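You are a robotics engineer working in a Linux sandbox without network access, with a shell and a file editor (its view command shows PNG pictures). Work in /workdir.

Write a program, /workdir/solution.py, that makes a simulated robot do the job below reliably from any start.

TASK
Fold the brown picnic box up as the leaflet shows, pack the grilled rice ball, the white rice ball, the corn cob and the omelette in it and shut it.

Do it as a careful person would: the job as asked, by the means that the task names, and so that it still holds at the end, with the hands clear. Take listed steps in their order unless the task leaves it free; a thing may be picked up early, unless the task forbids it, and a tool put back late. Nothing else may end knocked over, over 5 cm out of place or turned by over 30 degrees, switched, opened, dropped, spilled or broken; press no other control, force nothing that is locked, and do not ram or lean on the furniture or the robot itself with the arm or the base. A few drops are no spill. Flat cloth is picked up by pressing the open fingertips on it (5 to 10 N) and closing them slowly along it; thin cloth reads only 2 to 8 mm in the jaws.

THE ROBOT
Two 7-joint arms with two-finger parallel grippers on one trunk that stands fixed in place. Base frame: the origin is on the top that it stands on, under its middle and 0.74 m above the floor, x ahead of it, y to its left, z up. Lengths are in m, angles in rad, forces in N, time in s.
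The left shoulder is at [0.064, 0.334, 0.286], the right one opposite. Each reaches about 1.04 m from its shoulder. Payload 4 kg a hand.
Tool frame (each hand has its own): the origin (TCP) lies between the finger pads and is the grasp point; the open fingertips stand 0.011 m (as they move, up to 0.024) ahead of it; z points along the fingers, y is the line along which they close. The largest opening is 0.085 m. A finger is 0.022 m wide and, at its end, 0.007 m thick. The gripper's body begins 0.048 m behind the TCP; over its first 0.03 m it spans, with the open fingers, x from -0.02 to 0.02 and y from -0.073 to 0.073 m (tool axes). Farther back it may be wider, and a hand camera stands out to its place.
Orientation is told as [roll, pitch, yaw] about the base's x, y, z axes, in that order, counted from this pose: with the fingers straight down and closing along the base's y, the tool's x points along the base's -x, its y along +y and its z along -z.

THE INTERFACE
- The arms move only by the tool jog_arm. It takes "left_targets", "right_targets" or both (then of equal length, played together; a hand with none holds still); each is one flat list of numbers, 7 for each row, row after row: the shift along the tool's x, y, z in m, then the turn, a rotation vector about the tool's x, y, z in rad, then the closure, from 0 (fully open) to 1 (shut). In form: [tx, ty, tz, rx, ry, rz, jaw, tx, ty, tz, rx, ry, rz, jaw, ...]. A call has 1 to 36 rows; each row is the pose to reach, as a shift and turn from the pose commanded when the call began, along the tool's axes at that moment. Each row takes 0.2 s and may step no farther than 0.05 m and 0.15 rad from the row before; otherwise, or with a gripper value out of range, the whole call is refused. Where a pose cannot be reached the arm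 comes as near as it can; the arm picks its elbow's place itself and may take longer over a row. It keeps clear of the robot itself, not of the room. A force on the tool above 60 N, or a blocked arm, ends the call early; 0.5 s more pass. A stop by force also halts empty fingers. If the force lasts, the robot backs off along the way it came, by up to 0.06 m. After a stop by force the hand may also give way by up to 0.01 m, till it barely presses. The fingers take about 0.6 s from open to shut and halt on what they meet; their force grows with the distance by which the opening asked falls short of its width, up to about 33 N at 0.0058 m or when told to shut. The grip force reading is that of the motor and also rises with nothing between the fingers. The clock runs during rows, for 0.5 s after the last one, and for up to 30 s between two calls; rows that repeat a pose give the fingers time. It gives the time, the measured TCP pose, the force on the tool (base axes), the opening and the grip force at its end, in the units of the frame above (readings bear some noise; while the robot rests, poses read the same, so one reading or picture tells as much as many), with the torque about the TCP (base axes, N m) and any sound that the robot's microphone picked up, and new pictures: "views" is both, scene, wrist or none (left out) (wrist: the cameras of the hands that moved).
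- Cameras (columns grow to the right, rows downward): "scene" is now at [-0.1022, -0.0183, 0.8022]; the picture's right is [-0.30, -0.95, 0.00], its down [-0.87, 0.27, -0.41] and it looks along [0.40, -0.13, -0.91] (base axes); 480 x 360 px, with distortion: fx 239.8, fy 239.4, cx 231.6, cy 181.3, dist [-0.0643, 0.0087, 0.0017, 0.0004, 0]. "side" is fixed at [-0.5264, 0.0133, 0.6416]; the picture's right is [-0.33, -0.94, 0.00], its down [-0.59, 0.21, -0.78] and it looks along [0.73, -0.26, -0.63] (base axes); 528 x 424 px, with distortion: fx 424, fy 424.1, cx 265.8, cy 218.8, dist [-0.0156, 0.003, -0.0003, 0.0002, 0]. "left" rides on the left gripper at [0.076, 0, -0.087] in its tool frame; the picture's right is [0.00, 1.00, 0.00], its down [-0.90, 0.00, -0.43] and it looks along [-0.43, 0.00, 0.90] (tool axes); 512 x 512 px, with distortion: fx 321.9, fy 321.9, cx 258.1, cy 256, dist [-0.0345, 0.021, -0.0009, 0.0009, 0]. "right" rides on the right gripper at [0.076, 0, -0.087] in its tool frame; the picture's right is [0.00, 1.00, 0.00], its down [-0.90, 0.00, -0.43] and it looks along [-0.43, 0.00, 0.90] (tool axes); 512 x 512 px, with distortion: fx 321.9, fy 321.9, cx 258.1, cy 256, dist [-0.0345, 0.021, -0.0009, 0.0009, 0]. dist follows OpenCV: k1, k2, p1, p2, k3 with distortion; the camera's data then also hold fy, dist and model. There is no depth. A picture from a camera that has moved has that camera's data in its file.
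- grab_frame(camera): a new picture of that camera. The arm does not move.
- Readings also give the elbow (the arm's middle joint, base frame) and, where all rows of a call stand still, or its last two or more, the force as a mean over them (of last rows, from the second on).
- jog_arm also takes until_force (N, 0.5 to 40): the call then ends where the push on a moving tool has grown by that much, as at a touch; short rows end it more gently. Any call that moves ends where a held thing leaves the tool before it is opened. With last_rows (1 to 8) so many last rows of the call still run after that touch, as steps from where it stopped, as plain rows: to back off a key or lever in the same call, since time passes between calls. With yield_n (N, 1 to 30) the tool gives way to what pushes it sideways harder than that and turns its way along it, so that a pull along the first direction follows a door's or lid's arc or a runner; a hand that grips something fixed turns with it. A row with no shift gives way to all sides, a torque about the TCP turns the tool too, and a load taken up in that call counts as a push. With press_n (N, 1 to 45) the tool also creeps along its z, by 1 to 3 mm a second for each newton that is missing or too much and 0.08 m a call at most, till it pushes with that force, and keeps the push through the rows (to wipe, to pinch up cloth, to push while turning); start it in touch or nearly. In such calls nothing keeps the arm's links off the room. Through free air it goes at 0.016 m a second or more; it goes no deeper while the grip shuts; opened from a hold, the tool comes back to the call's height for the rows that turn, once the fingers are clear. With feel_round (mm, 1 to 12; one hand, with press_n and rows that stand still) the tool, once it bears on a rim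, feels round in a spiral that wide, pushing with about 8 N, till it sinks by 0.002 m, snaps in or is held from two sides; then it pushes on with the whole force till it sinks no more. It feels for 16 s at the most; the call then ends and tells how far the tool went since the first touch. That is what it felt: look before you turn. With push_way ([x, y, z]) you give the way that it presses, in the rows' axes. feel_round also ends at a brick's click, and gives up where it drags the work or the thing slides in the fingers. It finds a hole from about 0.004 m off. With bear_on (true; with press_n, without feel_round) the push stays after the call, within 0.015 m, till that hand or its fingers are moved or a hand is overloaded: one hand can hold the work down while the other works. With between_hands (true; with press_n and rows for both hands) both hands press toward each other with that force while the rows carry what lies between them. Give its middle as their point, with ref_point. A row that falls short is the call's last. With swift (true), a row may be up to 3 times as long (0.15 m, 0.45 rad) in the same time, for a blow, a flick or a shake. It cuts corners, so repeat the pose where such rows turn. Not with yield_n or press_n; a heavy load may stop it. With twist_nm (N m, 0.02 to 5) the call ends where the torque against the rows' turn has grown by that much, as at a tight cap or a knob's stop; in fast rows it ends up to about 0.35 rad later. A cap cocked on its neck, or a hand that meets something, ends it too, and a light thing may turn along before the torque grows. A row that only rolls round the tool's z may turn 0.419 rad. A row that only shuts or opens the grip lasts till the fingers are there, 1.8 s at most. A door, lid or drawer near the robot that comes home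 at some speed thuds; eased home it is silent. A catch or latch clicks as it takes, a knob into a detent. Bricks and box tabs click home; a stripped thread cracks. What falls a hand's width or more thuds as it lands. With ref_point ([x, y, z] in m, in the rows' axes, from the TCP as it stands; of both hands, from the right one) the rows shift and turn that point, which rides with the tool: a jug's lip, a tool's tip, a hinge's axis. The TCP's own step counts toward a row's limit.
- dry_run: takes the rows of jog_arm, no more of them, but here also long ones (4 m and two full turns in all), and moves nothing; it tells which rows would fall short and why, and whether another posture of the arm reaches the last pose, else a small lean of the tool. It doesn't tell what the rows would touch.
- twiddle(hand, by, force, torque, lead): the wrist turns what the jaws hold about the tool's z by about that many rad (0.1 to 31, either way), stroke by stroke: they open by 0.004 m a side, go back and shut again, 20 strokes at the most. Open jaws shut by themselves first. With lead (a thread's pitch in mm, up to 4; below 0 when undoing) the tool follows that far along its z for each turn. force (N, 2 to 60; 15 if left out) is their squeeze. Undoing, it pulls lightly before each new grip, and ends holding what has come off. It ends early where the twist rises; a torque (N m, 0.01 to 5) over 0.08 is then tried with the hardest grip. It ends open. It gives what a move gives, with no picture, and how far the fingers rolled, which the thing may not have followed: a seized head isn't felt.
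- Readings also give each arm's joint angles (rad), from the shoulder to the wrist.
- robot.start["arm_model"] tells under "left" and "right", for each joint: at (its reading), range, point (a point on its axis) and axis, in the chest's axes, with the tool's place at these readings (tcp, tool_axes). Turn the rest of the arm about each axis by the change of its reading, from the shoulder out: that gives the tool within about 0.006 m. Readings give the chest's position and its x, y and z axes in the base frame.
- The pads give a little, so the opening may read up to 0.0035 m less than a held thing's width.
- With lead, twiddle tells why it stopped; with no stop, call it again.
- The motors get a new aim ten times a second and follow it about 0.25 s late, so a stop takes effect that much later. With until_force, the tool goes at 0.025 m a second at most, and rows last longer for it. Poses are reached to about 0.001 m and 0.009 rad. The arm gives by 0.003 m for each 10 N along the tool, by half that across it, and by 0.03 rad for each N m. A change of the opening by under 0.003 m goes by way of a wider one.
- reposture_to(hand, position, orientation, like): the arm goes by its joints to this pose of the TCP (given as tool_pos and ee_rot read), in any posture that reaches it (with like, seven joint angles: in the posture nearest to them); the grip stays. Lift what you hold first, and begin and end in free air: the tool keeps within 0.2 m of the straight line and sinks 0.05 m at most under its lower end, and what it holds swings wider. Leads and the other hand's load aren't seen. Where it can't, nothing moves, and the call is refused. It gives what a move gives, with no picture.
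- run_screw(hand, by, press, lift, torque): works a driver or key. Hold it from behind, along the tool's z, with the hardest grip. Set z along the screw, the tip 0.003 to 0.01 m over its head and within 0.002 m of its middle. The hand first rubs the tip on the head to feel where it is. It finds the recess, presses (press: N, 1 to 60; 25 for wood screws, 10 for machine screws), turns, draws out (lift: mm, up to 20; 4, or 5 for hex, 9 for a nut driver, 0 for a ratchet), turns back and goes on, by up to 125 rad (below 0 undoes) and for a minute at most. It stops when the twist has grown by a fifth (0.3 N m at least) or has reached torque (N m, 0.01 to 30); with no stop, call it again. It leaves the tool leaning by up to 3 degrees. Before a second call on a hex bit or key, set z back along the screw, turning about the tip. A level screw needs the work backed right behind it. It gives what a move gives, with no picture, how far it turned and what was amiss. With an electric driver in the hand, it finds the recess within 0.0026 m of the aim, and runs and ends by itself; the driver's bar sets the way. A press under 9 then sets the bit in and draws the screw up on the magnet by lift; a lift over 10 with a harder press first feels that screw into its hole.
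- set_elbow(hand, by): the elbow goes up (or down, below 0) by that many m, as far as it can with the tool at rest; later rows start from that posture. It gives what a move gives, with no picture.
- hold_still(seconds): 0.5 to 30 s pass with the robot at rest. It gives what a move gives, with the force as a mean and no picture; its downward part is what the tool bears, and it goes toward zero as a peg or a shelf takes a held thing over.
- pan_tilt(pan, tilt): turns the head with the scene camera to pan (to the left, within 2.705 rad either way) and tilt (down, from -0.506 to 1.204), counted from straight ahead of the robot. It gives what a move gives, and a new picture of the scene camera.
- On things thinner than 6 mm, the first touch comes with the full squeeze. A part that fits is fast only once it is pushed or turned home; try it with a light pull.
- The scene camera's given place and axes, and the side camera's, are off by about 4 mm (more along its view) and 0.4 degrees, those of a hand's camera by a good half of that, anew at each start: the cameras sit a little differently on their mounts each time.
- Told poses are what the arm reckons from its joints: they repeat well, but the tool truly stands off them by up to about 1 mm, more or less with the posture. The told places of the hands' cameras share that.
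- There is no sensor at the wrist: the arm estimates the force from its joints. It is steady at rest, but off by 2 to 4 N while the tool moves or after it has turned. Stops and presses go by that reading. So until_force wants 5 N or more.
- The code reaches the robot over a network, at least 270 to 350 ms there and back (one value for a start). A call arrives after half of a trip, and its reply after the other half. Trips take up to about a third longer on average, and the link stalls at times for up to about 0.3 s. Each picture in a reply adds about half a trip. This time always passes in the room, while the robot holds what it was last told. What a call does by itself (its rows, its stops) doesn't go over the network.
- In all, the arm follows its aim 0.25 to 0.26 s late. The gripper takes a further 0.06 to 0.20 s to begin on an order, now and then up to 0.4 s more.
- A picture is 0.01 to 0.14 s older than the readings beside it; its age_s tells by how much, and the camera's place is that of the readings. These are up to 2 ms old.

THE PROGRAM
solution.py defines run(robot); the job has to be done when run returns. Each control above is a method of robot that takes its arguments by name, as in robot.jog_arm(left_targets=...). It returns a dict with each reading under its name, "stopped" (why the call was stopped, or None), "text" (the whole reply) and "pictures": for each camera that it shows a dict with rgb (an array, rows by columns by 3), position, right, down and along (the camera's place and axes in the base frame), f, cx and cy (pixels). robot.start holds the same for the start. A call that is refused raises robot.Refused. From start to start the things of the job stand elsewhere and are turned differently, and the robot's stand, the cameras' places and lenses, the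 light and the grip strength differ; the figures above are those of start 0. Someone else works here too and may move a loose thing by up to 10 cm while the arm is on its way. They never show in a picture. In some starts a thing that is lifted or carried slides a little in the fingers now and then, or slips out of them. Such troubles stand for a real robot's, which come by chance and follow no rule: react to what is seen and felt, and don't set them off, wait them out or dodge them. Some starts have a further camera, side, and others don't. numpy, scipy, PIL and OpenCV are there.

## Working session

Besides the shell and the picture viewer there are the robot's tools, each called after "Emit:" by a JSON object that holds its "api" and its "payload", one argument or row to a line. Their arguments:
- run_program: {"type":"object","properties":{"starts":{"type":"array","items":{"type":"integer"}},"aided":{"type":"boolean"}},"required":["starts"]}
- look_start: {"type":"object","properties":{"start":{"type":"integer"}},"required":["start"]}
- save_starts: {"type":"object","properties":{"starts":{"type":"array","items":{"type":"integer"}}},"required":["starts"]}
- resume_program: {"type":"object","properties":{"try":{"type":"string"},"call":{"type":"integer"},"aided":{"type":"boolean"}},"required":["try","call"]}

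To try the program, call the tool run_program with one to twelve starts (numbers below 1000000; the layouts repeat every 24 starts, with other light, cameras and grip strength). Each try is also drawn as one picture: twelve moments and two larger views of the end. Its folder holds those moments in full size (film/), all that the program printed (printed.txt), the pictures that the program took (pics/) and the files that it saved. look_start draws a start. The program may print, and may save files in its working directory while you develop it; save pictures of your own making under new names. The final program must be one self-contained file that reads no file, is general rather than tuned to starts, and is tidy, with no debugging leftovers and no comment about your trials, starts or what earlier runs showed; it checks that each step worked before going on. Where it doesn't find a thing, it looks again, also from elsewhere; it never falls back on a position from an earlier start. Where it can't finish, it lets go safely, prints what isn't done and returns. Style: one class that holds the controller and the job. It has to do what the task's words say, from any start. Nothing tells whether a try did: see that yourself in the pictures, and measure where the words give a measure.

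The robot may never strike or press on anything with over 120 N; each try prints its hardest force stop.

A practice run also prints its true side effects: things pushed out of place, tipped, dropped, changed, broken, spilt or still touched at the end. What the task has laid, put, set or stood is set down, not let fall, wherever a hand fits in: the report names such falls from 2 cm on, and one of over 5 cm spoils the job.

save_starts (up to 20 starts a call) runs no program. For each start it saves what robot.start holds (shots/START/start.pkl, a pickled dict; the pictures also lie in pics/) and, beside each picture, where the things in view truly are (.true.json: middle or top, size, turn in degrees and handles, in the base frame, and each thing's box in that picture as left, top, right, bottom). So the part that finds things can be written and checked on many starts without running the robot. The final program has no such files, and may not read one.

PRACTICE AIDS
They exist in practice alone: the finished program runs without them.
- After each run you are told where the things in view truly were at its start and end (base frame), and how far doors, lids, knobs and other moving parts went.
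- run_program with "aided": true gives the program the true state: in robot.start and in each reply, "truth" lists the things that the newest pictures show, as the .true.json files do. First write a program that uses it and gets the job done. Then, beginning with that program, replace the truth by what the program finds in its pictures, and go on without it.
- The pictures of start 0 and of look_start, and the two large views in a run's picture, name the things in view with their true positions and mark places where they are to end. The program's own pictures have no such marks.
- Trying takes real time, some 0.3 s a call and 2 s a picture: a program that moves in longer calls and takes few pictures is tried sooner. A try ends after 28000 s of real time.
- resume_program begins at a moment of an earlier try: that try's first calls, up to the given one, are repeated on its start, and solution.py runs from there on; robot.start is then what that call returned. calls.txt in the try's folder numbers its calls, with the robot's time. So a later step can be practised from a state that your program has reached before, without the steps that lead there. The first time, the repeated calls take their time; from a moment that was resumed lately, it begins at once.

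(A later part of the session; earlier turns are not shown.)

```bash
cd /workdir && ls && wc -l src/*.py
```

```text
an.py
armmodel.txt
cam.py
core.py
e1.py
e10.py
e11.py
e2.py
e3.py
e4.py
e5.py
e6.py
e7.py
e8.py
e9.py
e9_shut.py
ea.py
ed.py
ed1.py
er.py
lay.py
lay.txt
lib.py
lk.py
mk
mkres.py
mont.py
pics
plot.py
pt.py
pv.py
room.py
runs
sh.py
shots
sim.py
simrun
solution.py
src
src_055
src_061
src_ctx6a
src_old
start0
t1.py
t10.py
t11.py
t12.py
t13.py
t14.py
t15.py
t16.py
t17.py
t18.py
t19.py
t2.py
t20.py
t21.py
t22.py
t23.py
t24.py
t3.py
t4.py
t5.py
t6.py
t7.py
t8.py
t9.py
ta.py
tr.py
v
xlib.py
   336 src/a_head.py
   298 src/b_sight.py
   310 src/b_strokes.py
   441 src/c_ctrl.py
   214 src/d_look.py
   133 src/dev.py
   367 src/e_job.py
  2099 total
```

```bash
cd /workdir && cat src/a_head.py src/b_sight.py
```

```text
"""Fold a flat card blank into a picnic box, pack four foods in it and shut it.

One hand holds the box down while the other works a crease. Card springs back, so each crease is
folded well past square. Every stroke is planned against a model of the robot and its surroundings,
the box is shifted when a stroke is out of reach, and each result is measured in the cameras.

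Box frame: origin on the table under the middle of the floor, x to the right side, y to the lid.
"""
import contextlib
import itertools
from collections import Counter, namedtuple

import cv2
import numpy as np
from scipy import linalg, ndimage, optimize, sparse
from scipy.spatial.transform import Rotation

HANDS = ("left", "right")
CAMERAS = ("scene",) + HANDS
OTHER = {"left": "right", "right": "left"}
EX, EY, EZ = np.eye(3)
FINGERS_DOWN = np.diag([-1.0, 1.0, -1.0])
MAX_OPENING = 0.085

# Spheres (x, y, z, radius; tool frame) that cover a hand. The first four are the finger pads.
FINGER_SHUT = np.array([[0, .003, .013, .012], [0, .006, -.008, .015], [0, .018, -.034, .022], [0, .038, -.063, .027]])
FINGER_OPEN = np.array([[0, .046, .000, .012], [0, .049, -.021, .015], [0, .055, -.047, .022], [0, .050, -.080, .027]])
HAND_BODY = np.array([[0, 0, -.075, .033], [0, 0, -.12, .042], [0, 0, -.16, .042], [0, 0, -.205, .042],
                      [0, 0, -.255, .05], [.079, 0, -.1, .028], [-.04, 0, -.102, .028],
                      [.066, .025, -.155, .027], [.066, -.025, -.155, .027]])
PADS = 4
# Spheres (fraction of the link, radius) along the upper arm and the forearm.
UPPER_ARM = np.array([[.2, .062], [.36, .052], [.52, .052], [.68, .052], [.84, .06], [1, .068]])
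FOREARM = np.array([[.2, .06], [.4, .05], [.6, .045], [.8, .05], [1, .056]])
LINKS = len(UPPER_ARM) + len(FOREARM)
JOINT_LEVER = np.array([.6, .7, .45, .5, .3, .33, .12])

# Panels of the blank: parent, a point of the crease, the way out from it, and the flat outline (mm).
CARD, WALL, LID = 0.0032, 0.0509, 0.163
Panel = namedtuple("Panel", "parent hinge out outline")


def _panels():
    def whole(half):
        return half + [(-x, y) for x, y in half[::-1]]

    table = {
        "floor": (None, (0, 0), (1, 0), whole([(86.6, -86.6), (86.6, 86.6)])),
        "front": ("floor", (0, -86.6), (0, -1), whole([(87, -137.7), (87, -86.6)])),
        "ridge": ("front", (0, -137.7), (0, -1), whole([(84, -144.5), (84, -137.7)])),
        "inner": ("ridge", (0, -144.5), (0, -1), whole([(82, -191.5), (84, -144.5)])),
        "back": ("floor", (0, 86.6), (0, 1), whole([(87, 86.6), (87, 137.5)])),
        "lid": ("back", (0, 137.5), (0, 1), whole([(82, 137.5), (82, 300.5)])),
        "flap": ("lid", (0, 300.5), (0, 1), whole([(78, 300.5), (67, 343)])),
    }
    for name, s in (("right", 1), ("left", -1)):
        for part, parent, hinge, out, outline in (
                ("side", "floor", (86.6, 0), (1, 0), [(86.6, -83.3), (138, -83.3), (138, 83.3), (86.6, 83.3)]),
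                ("tab", "inner", (49, -191.5), (0, -1), [(34, -195), (64, -195), (66, -191.5), (32, -191.5)]),
                ("front ear", name + " side", (113, -83.3), (0, -1),
                 [(90, -143), (126, -143), (136.5, -120), (136.5, -83.3), (90, -83.3)]),
                ("back ear", name + " side", (113, 83.3), (0, 1),
                 [(90, 83.3), (136.5, 83.3), (136.5, 120), (126, 141.5), (90, 141.5)]),
                ("wing", "lid", (82, 233), (1, 0),
                 [(82, 142), (96, 146), (112, 164), (125, 190), (125, 277), (82, 294)])):
            table[f"{name} {part}"] = (parent, (s * hinge[0], hinge[1]), (s * out[0], out[1]),
                                       [(s * x, y) for x, y in outline][::s])
    return {name: Panel(parent, np.array([hinge[0] / 1000, hinge[1] / 1000, CARD / 2]), np.array([*out, 0.0]),
                        np.array([[x / 1000, y / 1000, CARD / 2] for x, y in outline]))
            for name, (parent, hinge, out, outline) in table.items()}


PANELS = _panels()
TABLE_HALF = np.array([0.35, 0.6])
CHART = np.linspace(-0.8, 0.8, 321, dtype=np.float32)
FLOOR_FEET = np.array([[x, y, -1] for x in (-.07, .07) for y in (-.08, .11)])
LID_FEET = np.array([[x, .28, -1] for x in (-.07, .07)])
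LATTICE = np.array([0.014, 0.014, 4])
LEAFLET_SLOPE = 60.5
LEAFLET_CORNERS = np.array([[x, y, z] for x in (-.216, .216) for y, z in ((-.006, 0), (.146, .268), (.2, 0))])
BOARD = np.array([.05, .16, .012])
ROOM_HALF = np.array([.077, .075])
FOOD_MATCH = 0.72
MARGIN = 0.006
ARM_MARGIN = 0.02
BOX_MARGIN = 0.015
HOVER = 0.085
TIP_HALF = np.array([0.011, 0.004])
LEANS = (0, -14, 14, -27, 27, -40, 40)
EAR_PINCH = 0.004
HOLD_FORCE, CREASE_FORCE, TAB_FORCE, DRAG_FORCE, TOUCH_FORCE = 36, 28, 26, 10, 8
WRIST_TORQUE, WRIST_LEVER = 7.0, 0.33
DWELL = 6
FOOD_SQUEEZE, FOOD_RELEASE = 0.004, 0.013
# How far the tool (m/N) and each joint (rad/Nm) give, and how far the tool's aim may lead it.
TOOL_GIVE, JOINT_GIVE, MAX_LEAD = 0.00028, 0.001, 0.033
CARRY_HEIGHT = 0.074
# Spheres that roughly cover a carried food and the hand above it.
CARRIED = np.array([[0, 0, .07, .025], [0, 0, .17, .06], [0, 0, .25, .06]])
EASY_COST = 1.5
MAX_SETBACKS = 4

# How far the told places of the cameras may be off (m, degrees): for good, and from one posture to the next.
CAMERA_DOUBT = np.outer([1, .6, .6], [.004, .004, .006, .4, .4, .4])
POSE_DOUBT = np.array([.0005, .0005, .0005, .06, .06, .06])
OFFSETS = np.linspace(-.014, .014, 71)
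EDGE_REACH = 0.0015
FAR = 9
# How far (x, y, yaw) the box may be from where it is expected: if it may have slid, and if it should not have.
LOOSE, FIRM = np.array([.02, .02, 8]), np.array([.0015, .0015, .5])
BOX_DOUBT = np.array([.0035, .0035, 1.3])
# Spheres that cover the post of the scene camera; the first is its foot.
POST = np.array([[0, 0, .03, .052], [.05, 0, .08, .035], [-.06, 0, .08, .045]]
                + [[-.231 * (z - .06), 0, z, .019] for z in np.arange(.1, .7, .015)])

SIDES = ("right side", "left side")
EARS = ("right front ear", "left front ear", "right back ear", "left back ear")
FRONT = ("front", "ridge", "inner", "right tab", "left tab")
FOODS = ("grilled rice ball", "white rice ball", "corn cob", "omelette")
# How far each food may be turned either way before it looks the same again.
FOOD_TURNS = dict(zip(FOODS, (60, 180, 0, 90)))
# Between which slopes the panels have to rest after each kind of fold.
RESTS = {"side": [(70, 102)], "ear": [(76, 135)], "inner": [(32, 100), (122, 285)], "front": [(82, 98), (255, 285)],
         "wing": [(88, 135)], "flap": [(85, 135)], "back": [(15, 100), (20, 110)], "lid": [(80, 98), (176, 190)]}
# The stages come in this order; the steps within a stage may come in any.
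STAGES = (SIDES, EARS, ("inner",), ("front",), ("right wing", "left wing", "flap"), ("back",), FOODS, ("lid",))
SLOTS = np.array([[x, y, CARD] for y in (.037, -.033) for x in (-.038, .038)])

# A stroke is a chain of tool poses with the opening at each and the rows that each leg takes at least.
Stroke = namedtuple("Stroke", "poses openings rows penalty")
# A move is a stroke given to a hand, with the joint angles and covering spheres at each pose.
Move = namedtuple("Move", "hand stroke joints spheres cost")
# A recipe has the strokes that fold a panel and those that hold the box meanwhile, the points that the card sweeps,
# the crease angles that result, the direction in which the hands should be in line and the pose where the holder joins.
Recipe = namedtuple("Recipe", "works holds swept result along joined")
Plan = namedtuple("Plan", "cost work hold")
# A food's frame lies under its middle; the outline is given in that frame.
Food = namedtuple("Food", "frame outline height")
# A view is an undistorted picture. Its shades are the lightness, the warmth and the greenness of each pixel,
# and whether the sight is clear there.
View = namedtuple("View", "name frame lens shades")
# A pattern has pairs of points on a thing and beside it, the cues that weigh the difference of their shades,
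# and how far the thing goes down from each pair.
Pattern = namedtuple("Pattern", "pairs cues depths")
# Where a pattern was found, how well its visible pairs agree with the views (up to 1), and what share is visible.
Find = namedtuple("Find", "frame match share")
# Edges of the card in a view: the rim points, their pixels, metres across the edge per pixel of shift, the size of
# a pixel there, and the likeness to an edge at each of the offsets.
Edges = namedtuple("Edges", "which places gauge grain likeness")
# A fit of the box, with the errors of the cameras and their information matrix, the doubt about the box's place,
# the share of its edges that was found, and the evidence for it.
Fit = namedtuple("Fit", "box angles errors trust doubt match score")


class Trouble(Exception):
    """A step could not be carried out."""


class Amiss(Trouble):
    """Things are not as a step needs them, but it is known how they are."""


class NoWay(Amiss):
    """An arm has no clear way to where it should go."""


def turn(axis, degrees):
    return Rotation.from_rotvec(np.asarray(axis, float) * np.radians(degrees)).as_matrix()


def pose(position=(0, 0, 0), axes=np.eye(3)):
    matrix = np.eye(4)
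    matrix[:3, :3], matrix[:3, 3] = axes, position
    return matrix


def flat_pose(x, y, yaw):
    return pose((x, y, 0), turn(EZ, yaw))


def yaw_of(frame):
    return np.degrees(np.arctan2(frame[1, 0], frame[0, 0]))


def place_of(frame):
    return np.array([*frame[:2, 3], yaw_of(frame)])


def place_near(frame, place):
    """The place of a frame, with its yaw counted within half a turn of that of another place."""
    return np.array([*frame[:2, 3], place[2] + wrapped(yaw_of(frame) - place[2])])


def apart(frame, other, limits):
    """Whether two frames differ by more than the limits (x, y, yaw)."""
    return np.any(np.abs(place_of(np.linalg.inv(frame) @ other)) > limits)


def shift_and_turn(first, last):
    """The shift and the rotation vector that lead from one pose to another, in the axes of the first."""
    leg = np.linalg.inv(first) @ last
    return np.concatenate([leg[:3, 3], Rotation.from_matrix(leg[:3, :3]).as_rotvec()])


def camera_frame(picture):
    return pose(picture["position"], np.array([picture[axis] for axis in ("right", "down", "along")]).T)


def placed(frame, points):
    return np.asarray(points) @ frame[:3, :3].T + frame[:3, 3]


def unit(vectors):
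    return vectors / np.maximum(np.linalg.norm(vectors, axis=-1, keepdims=True), 1e-9)


def wrapped(degrees):
    return (degrees + 180) % 360 - 180


def panel_frames(angles):
    """The transform that takes each panel from the flat blank to its place at these crease angles."""
    frames = {"floor": np.eye(4)}
    for name, panel in PANELS.items():
        if panel.parent:
            axes = turn(np.cross(panel.out, EZ), angles.get(name, 0))
            frames[name] = frames[panel.parent] @ pose(panel.hinge - axes @ panel.hinge, axes)
    return frames


def block(frame, low, high):
    """An obstacle that fills the span between two corners of a frame."""
    low, high = np.asarray(low, float), np.asarray(high, float)
    return frame @ pose((low + high) / 2), (high - low) / 2


def panel_blocks(box, angles, names=PANELS):
    frames = panel_frames(angles)
    return [block(box @ frames[name], PANELS[name].outline.min(0) - EZ * CARD / 2,
                  PANELS[name].outline.max(0) + EZ * CARD / 2) for name in names]


def post_blocks():
    """The post that carries the scene camera, with its bracket and its head."""
    return [block(np.eye(4), (-.1, -.03, .05), (.075, .03, .1)), block(np.eye(4), (-.25, -.09, .7), (-.07, .09, .9)),
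            block(pose((0, 0, .06), turn(EY, -13)), (-.016, -.016, 0), (.016, .016, .72))]


def food_block(food, frame=np.eye(4)):
    middle, size, yaw = cv2.minAreaRect(food.outline.astype(np.float32))
    return frame @ food.frame @ pose((*middle, food.height / 2), turn(EZ, yaw)), np.array([*size, food.height]) / 2


def along_outline(outline, spacing):
    """Evenly spread points of an outline."""
    return np.concatenate([np.linspace(a, b, int(np.linalg.norm(b - a) / spacing) + 1, endpoint=False)
                           for a, b in zip(outline, np.roll(outline, -1, 0))])


def card_points(states):
    """Points on the edges of all panels in these states of the box."""
    return np.unique(np.concatenate([placed(frame, along_outline(PANELS[name].outline, .03)) for angles in states
                                     for name, frame in panel_frames(angles).items()]).round(3), axis=0)


def block_gap(spheres, blocks):
    """The least gap between each set of spheres (..., n, 4) and the blocks."""
    flat = spheres.reshape(-1, 4).astype(np.float32).T
    least = np.full(flat.shape[1], 9, np.float32)
    for frame, half in blocks:
        axes = frame[:3, :3].T
        local = axes.astype(np.float32) @ flat[:3] - (axes @ frame[:3, 3]).astype(np.float32)[:, None]
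        beyond = np.maximum(np.abs(local) - half.astype(np.float32)[:, None], 0)
        least = np.minimum(least, (beyond * beyond).sum(0))
    return (np.sqrt(least) - flat[3]).reshape(spheres.shape[:-1]).min(-1)


def sphere_gap(spheres, others):
    """The least gap between each set of spheres (..., n, 4) and all the other spheres."""
    a, b = spheres.reshape(-1, 4).astype(np.float32), others.reshape(-1, 4).astype(np.float32)
    squared = (a[:, :3] ** 2).sum(1)[:, None] + (b[:, :3] ** 2).sum(1) - 2 * a[:, :3] @ b[:, :3].T
    gaps = (np.sqrt(np.maximum(squared, 0)) - b[:, 3]).min(1) - a[:, 3]
    return gaps.reshape(spheres.shape[:-1]).min(-1)


def cheapest_ways(tolls, start):
    """The cost of reaching each cell of a lattice from the start, and the cell before it; the last axis is a ring."""
    index = np.arange(tolls.size).reshape(tolls.shape)
    links = []
    for step in list(itertools.product((-1, 0, 1), repeat=3))[:13]:
        costs = (tolls + np.roll(tolls, step, (0, 1, 2))) * np.linalg.norm(step) / 2
        links.append([values[np.isfinite(costs)] for values in (costs, index, np.roll(index, step, (0, 1, 2)))])
    costs, firsts, lasts = map(np.concatenate, zip(*links))
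    return sparse.csgraph.dijkstra(sparse.csr_matrix((costs, (firsts, lasts)), (tolls.size, tolls.size)), False,
                                   index[start], return_predecessors=True)


def joint_span(first, last):
    """About how far the parts of an arm move between two postures."""
    return np.linalg.norm((first - last) * JOINT_LEVER, axis=-1)


def crowding(gap):
    """What it costs to pass an obstacle at this gap."""
    return 30 * np.maximum(0.03 - gap, 0)


def worth(plans):
    """How good a place of the box is, given the plans that it allows."""
    return sum(max(4 - plan.cost, 1) for plan in plans.values())


def tip_reach(opening):
    """How far the fingertips stand ahead of the TCP."""
    return np.sqrt(0.0575 ** 2 - (opening / 2 - 0.0057) ** 2) - 0.0332


def hand_spheres(tools, openings):
    share = np.broadcast_to(openings, tools.shape[:-2])[..., None, None] / MAX_OPENING
< truncated lines 320-377 >
...ER_NEAREST)
    return View(name, frame, lens, np.dstack([(red + green + blue) / 3, red - blue, green - (red + blue) / 2, clear]))


def pixels(view, points):
    local = (points - view.frame[:3, 3]) @ (view.frame[:3, :3] @ view.lens.T)
    return local[..., :2] / np.maximum(local[..., 2:], 1e-6)


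def sampled(image, places):
    """The image's values at these pixel places; zero outside it."""
    flat = np.float32(np.clip(places, -9, 9999)).reshape(-1, 2)
    grid = np.resize(flat, (len(flat) // 1000 + 1, 1000, 2))
    values = cv2.remap(image, grid, None, cv2.INTER_LINEAR).reshape((-1,) + image.shape[2:])
    return values[:len(flat)].reshape(places.shape[:-1] + image.shape[2:])


def nudged(view, error):
    """The view with its camera shifted and turned (degrees) in its own axes."""
    return view._replace(frame=view.frame @ pose(error[:3], turn(error[3:], 1)))


def masked(view, shapes):
    """The view with these convex shapes, each given by its corners, left out."""
    mask = np.zeros(view.shades.shape[:2], np.uint8)
    for corners in shapes:
        ahead = corners[(corners - view.frame[:3, 3]) @ view.frame[:3, 2] > 0.02]
        if len(ahead) > 2:
            cv2.fillConvexPoly(mask, cv2.convexHull(np.int32(pixels(view, ahead).round())), 1)
    return view._replace(shades=np.dstack([view.shades[..., :3], view.shades[..., 3] * (1 - mask)]))


def outline_pattern(outline, cue, reaches, count, depth=0.0):
    """Pairs that straddle a level, anticlockwise outline by each of the reaches."""
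    ring = np.concatenate([outline, outline[:1]])
    run = np.concatenate([[0], np.cumsum(np.linalg.norm(np.diff(ring, axis=0), axis=1))])
    behind, ahead = (np.stack([np.interp((np.arange(count) + share) / count, run / run[-1], values) for values in ring.T], 1)
                     for share in (0.4, 0.6))
    out = unit(np.cross(ahead - behind, EZ)) * np.resize(reaches, (count, 1))
    return Pattern((behind + ahead)[:, None] / 2 + np.stack([-out, out], 1), np.tile(cue, (count, 1)), np.full(count, depth))


def joined_patterns(*patterns):
    return Pattern(*map(np.concatenate, zip(*patterns)))


def rounded(corners, radius, z=0.0):
    """The outline that keeps this far from a convex polygon."""
    ways = np.array([turn(EZ, degrees)[:, 0] for degrees in range(5, 360, 10)])
    corners = np.insert(np.array(corners, float), 2, z, axis=1)
    return corners[(ways @ corners.T).argmax(1)] + ways * radius


def _patterns():
    square = np.array([[-1, -1], [1, -1], [1, 1], [-1, 1]])
    triangle = np.array([turn(EZ, degrees)[:2, 0] for degrees in (90, 210, 330)])
    shapes = {"grilled rice ball": rounded(triangle * .0173, .012, .026), "white rice ball": rounded(triangle * .0173, .012, .026),
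              "corn cob": rounded([[0, 0]], .0235, .027), "omelette": rounded(square * [.021, .012], .005, .022)}
    cues = {"grilled rice ball": (-.3, 7, -22), "white rice ball": (.7, -4.5, -28), "corn cob": (0, 1, 4), "omelette": (0, .5, 5)}
    patterns = {name: outline_pattern(shape - EZ * .003, cues[name], (.002, .005, .002, .009), 72, shape[0, 2] - .006)
                for name, shape in shapes.items()}
    for name, mark in (("white rice ball", outline_pattern(rounded(square * [.013, .012] - [0, .0085], 0, .026), (-1.5, 0, 0), (.003, .007), 24)),
                       ("corn cob", outline_pattern(rounded([[0, 0]], .016, .027), (0, -1, -6), (.004,), 24)),
                       ("omelette", outline_pattern(shapes["omelette"], (0, 0, 6), (.015,), 36))):
        patterns[name] = joined_patterns(patterns[name], mark)
    drawings = [(x, y) for x in (-.15, -.051, .049, .152) for y in (.141, .227)] + [(-.098, .054), (.103, .048)]
    sheet = joined_patterns(
        outline_pattern(rounded(square * [.21, .1485] + [0, .153], 0), (2.5, -2, -15), (.004, .012, .004, .03), 80),
        *(outline_pattern(rounded([middle], .025), (-2, 2, 0), (.023, .014), 12) for middle in drawings))
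    patterns.update(table=outline_pattern(rounded(square * TABLE_HALF, 0), (0, -1, 22), (.005, .02, .05), 150),
                    leaflet=sheet._replace(pairs=sheet.pairs @ turn(EX, LEAFLET_SLOPE).T),
                    board=outline_pattern(rounded(square * BOARD[:2], 0, BOARD[2]), (0, 4, 0), (.003, .008, .02), 90, BOARD[2]))
    return shapes, patterns


SHAPES, PATTERNS = _patterns()


def contrasts(view, pattern, frames):
    """How well the view bears out each pair of the pattern in each frame (-1 to 1), and whether it shows that pair."""
    axes, origins = np.float32(frames[:, :3, :3]), np.float32(frames[:, None, :3, 3] - view.frame[:3, 3])
    points = (np.float32(pattern.pairs).reshape(-1, 3) @ np.swapaxes(axes, 1, 2) + origins).reshape(len(frames), -1, 2, 3)
    if pattern.depths.any():
        near = np.einsum("npk,npk->np", points[:, :, 0] - points[:, :, 1], points[:, :, 0]) > 0
        points[..., 2] -= (near * pattern.depths)[..., None]
    local = points.reshape(-1, 3) @ np.float32(view.frame[:3, :3] @ view.lens.T)
    shades = sampled(view.shades, local[:, :2] / np.maximum(local[:, 2:], 1e-6)).reshape(len(frames), -1, 2, 4)
    shown = shades[:, :, 0, 3] * shades[:, :, 1, 3] > .99
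    return np.tanh(np.einsum("npk,pk->np", shades[:, :, 0, :3] - shades[:, :, 1, :3], np.float32(pattern.cues))) * shown, shown


def search(views, pattern, guess, span, step):
    """Find a pattern within the span (x, y, yaw) of a guessed frame, on a lattice of this step and then more finely."""
    def judged(places):
        frames = np.tile(np.eye(4), (len(places), 1, 1))
        frames[:, :3, :3], frames[:, :2, 3] = turn(places[:, 2:] * EZ, 1), places[:, :2]
        agreed, shown = np.sum([contrasts(view, pattern, guess @ frames) for view in views], 0)
        return np.stack([(agreed / np.maximum(shown, 1)).mean(1), (shown > 0).mean(1)], 1)

    counts = np.int32(np.round(np.divide(span, step)))
    places = (np.indices(2 * counts + 1).reshape(3, -1).T - counts) * step
    around = (np.indices((3, 3, 3)).reshape(3, -1).T - 1) * step * np.sign(span)
    for level, keep in enumerate((40, 20, 10, 5, 3, 1), 1):
        scores = np.concatenate([judged(part) for part in np.array_split(places, len(places) // 500 + 1)])
        best = np.argsort(-scores[:, 0])[:keep]
        place, (score, share) = places[best[0]], scores[best[0]]
        places = np.unique((places[best, None] + around / 2 ** level).reshape(-1, 3), axis=0)
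    return Find(guess @ flat_pose(*place), score / max(share, 1e-9), share)


def _rims():
    """Points along both rims of all edges of the flat blank: their panels, places and directions."""
    rims = [(number, a + (b - a) * (k + .5) / count + EZ * side * CARD / 2, unit(b - a))
            for number, panel in enumerate(PANELS.values()) for a, b in zip(panel.outline, np.roll(panel.outline, -1, 0))
            for count in [round(np.linalg.norm(b - a) / 0.012)] for k in range(count) for side in (1, -1)]
    return [np.array(values) for values in zip(*rims)]


RIM_PANEL, RIM_POINT, RIM_WAY = _rims()


def box_frames(box, angles):
    return box @ np.array(list(panel_frames(angles).values()))


def rim_points(frames, eye=EZ):
    """The rim points with the panels in these frames, and the direction across the edge at each as the eye sees it."""
    points = np.einsum("nij,nj->ni", frames[RIM_PANEL, :3, :3], RIM_POINT) + frames[RIM_PANEL, :3, 3]
    return points, unit(np.cross(np.einsum("nij,nj->ni", frames[RIM_PANEL, :3, :3], RIM_WAY), points - eye))


def box_pattern(eye, angles):
    """Pairs that straddle the outline which the box shows to an eye at this place of the box frame."""
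    frames = box_frames(np.eye(4), angles)
    points, across = (values[::2] for values in rim_points(frames, eye))
    across = across * np.resize([.005, .012, .025], (len(points), 1))
    sign = np.subtract(*(first_hits(eye, points + side * across, frames)[0] // FAR for side in (1, -1)))
    pairs = (points[:, None] + (across * sign[:, None])[:, None] * [[-1], [1]])[sign != 0]
    return Pattern(pairs, np.tile((0, 4, 12), (len(pairs), 1)), np.zeros(len(pairs)))


def card_edges(view, frames, names=PANELS):
    """The rim points of these panels that should show as edges, with how much like that the picture is across each."""
    eye = view.frame[:3, 3]
    points, across = rim_points(frames, eye)
    which = np.flatnonzero(np.isin(list(PANELS), list(names))[RIM_PANEL] & (sampled(view.shades, pixels(view, points))[:, 3] > .99))
    points, across = points[which], across[which]
    (run_a, cut_a), (run_b, cut_b) = (first_hits(eye, points + side * across, frames) for side in (-.0005, .0005))
    distance = np.linalg.norm(points - eye, axis=1)
    grain = distance / view.lens[0, 0]
    to_light, to_warm = (cut_a * 1.0 - cut_b) * (grain < CARD / 2), (run_b < FAR) * 1.0 - (run_a < FAR)
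    shows = (np.abs(np.minimum(run_a, run_b) - distance) < .003) & ((np.abs(run_a - run_b) > .008) | (to_light != 0))
    places = pixels(view, points[shows, None] + across[shows, None] * OFFSETS[:, None])
    shades = sampled(view.shades, places)
    step = np.linalg.norm(places[:, 1] - places[:, 0], axis=1)[:, None]
    lighter, warmer = (np.gradient(shades[..., k], axis=1) / step for k in (0, 1))
    to_light, to_warm = to_light[shows, None], to_warm[shows, None]
    slope = (np.maximum(to_warm * warmer, 0) + np.where(to_light, np.maximum(to_light * lighter, 0), np.abs(lighter))
             * np.where(to_warm, 0.3, 0.8)) * (ndimage.minimum_filter1d(shades[..., 3], 3) > .999)
    likeness = slope ** 2 / (ndimage.maximum_filter1d(slope, 13) ** 2 + 0.035 ** 2)
    return Edges(which[shows], places[:, len(OFFSETS) // 2], (places[:, 1] - places[:, 0]) / step ** 2 * (OFFSETS[1] - OFFSETS[0]),
                 grain[shows], likeness)


def matched(edges, reach=EDGE_REACH):
    """How well each edge is found where it should be, from 0 to 1."""
    return (edges.likeness * np.exp(-(OFFSETS / (reach + edges.grain[:, None] / 2)) ** 2)).max(1, initial=0)


def evidence(edges, reach=EDGE_REACH):
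    """The log odds that the edges are there, against their being matched by chance."""
    chance = np.clip(edges.likeness.mean(1) * (1 + (reach + edges.grain / 2) / (edges.grain + .0002) / 2), .15, .7)
    return np.log(0.35 + 0.65 * matched(edges, reach) / chance).sum()


def crease_chains(name):
    """The chains of creases that a fold bends; the first is the one that it is about."""
    if name in FRONT:
        return [(("front",), ("ridge", "inner"))]
    if name in ("back", "lid"):
        return [(("back",), ("lid",)), (("flap",),)]
    return [((other,),) for other, panel in PANELS.items() if name in (other, panel.parent)]


def slopes_of(angles, chain):
    """The direction of each link of a chain: the sum of the crease angles up to it."""
    return np.cumsum([sum(angles.get(name, 0) for name in link) for link in chain])


def stands_right(name, angles):
    slopes = slopes_of(angles, crease_chains(name)[0])
    return all(low < slope < high for slope, (low, high) in zip(slopes, RESTS[name.split()[-1]]))


def likely_angles(views, box, angles, chain):
    """The three unlike states in which a chain of panels fits the views best; the creases of a link bend alike."""
    steps = np.degrees([0.01 / np.ptp(PANELS[link[-1]].outline @ PANELS[link[-1]].out) for link in chain])
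    names = [name for name in PANELS if name in sum(chain, ()) or (PANELS[name].parent,) == chain[-1] == ("lid",)]

    def state(slopes):
        return {**angles, **{name: bend / len(link) for link, bend in zip(chain, np.diff(slopes, prepend=0)) for name in link}}

    def score(slopes, reach):
        frames = box_frames(box, state(slopes))
        return sum(evidence(card_edges(view, frames, names), reach) for view in views)

    bends = [np.arange(-55 if link[0] in EARS else 0, 50 + 70 * len(link), step) for link, step in zip(chain, steps)]
    trials, peaks = sorted(np.cumsum(list(itertools.product(*bends)), 1), key=lambda slopes: -score(slopes, .005)), []
    while trials and len(peaks) < 5 * len(chain):
        best = trials[0]
        trials = [slopes for slopes in trials if np.abs((slopes - best) / steps).max() > 1.1]
        for share, reach in ((1 / 3, .003), (1 / 3, .002), (1 / 8, EDGE_REACH)):
            for step in np.diag(steps) * share:
                best = max((best, best - step, best + step), key=lambda slopes: score(slopes, reach))
        peaks.append(best)
    return [state(slopes) for slopes in sorted(peaks, key=lambda slopes: -score(slopes, EDGE_REACH))[:3]]


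def fit_box(views, box, angles, errors, trust, slack):
    """Fit the place of the box, its crease angles and the errors of the cameras to the edges in the views.

    Trust is the information matrix of the camera errors that are given; the fit holds the new one.
    """
    names = list(angles)
    first = 3 + len(names)
    prior = np.concatenate([place_of(box), list(angles.values()), errors.ravel(), np.zeros(6 * len(views))])
    belief = linalg.block_diag(np.diag(np.array([*slack] + [4] * len(names)) ** -2.0), trust,
                               np.diag(np.tile(POSE_DOUBT, len(views)) ** -2.0))

    def scene(state):
        own = state[first + errors.size:].reshape(-1, 6)
        shared = dict(zip(CAMERAS, state[first:].reshape(-1, 6)))
        return ([nudged(view, shared[view.name] + error) for view, error in zip(views, own)],
                flat_pose(*state[:3]), dict(zip(names, state[3:first])))

    def offsets(state):
        seen, *shape = scene(state)
        points = rim_points(box_frames(*shape))[0]
        return np.concatenate([((pixels(view, points[e.which]) - e.places) * e.gauge).sum(1) for view, e in zip(seen, edges)])

    state, steps = prior, np.diag(np.diag(belief) ** -.5 / 100)
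    for reaches in ((.006, .005, .004, .003), (.003, .002, .002, .0015), (.0015, .001, .001, .001), ()):
        seen, *shape = scene(state)
        edges = [card_edges(view, box_frames(*shape)) for view in seen]
        if not reaches:
            break
        likeness, grain = np.concatenate([e.likeness for e in edges]) ** 2, np.concatenate([e.grain for e in edges])
        origin, slopes = state, np.array([offsets(state + step) / step.sum() for step in steps]).T
        for reach in np.repeat(reaches, 2):
            widths = np.hypot(reach, grain)[:, None]
            odds = likeness * np.exp(-((OFFSETS - (slopes @ (state - origin))[:, None]) / widths) ** 2 / 2) + 1e-9
            weighted = slopes.T * odds.max(1) / (0.003 + 3 * grain) ** 2
            information = belief + weighted @ slopes
            state = origin + np.linalg.solve(information, weighted @ (odds @ OFFSETS / odds.sum(1)) + belief @ (prior - origin))
    spread, shared = np.linalg.inv(information), slice(first, first + errors.size)
    return Fit(*shape, state[shared].reshape(errors.shape), np.linalg.inv(spread[shared, shared]),
               np.sqrt(np.diag(spread)[:3]), np.concatenate([[0], *map(matched, edges)]).mean(), sum(map(evidence, edges)))
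```

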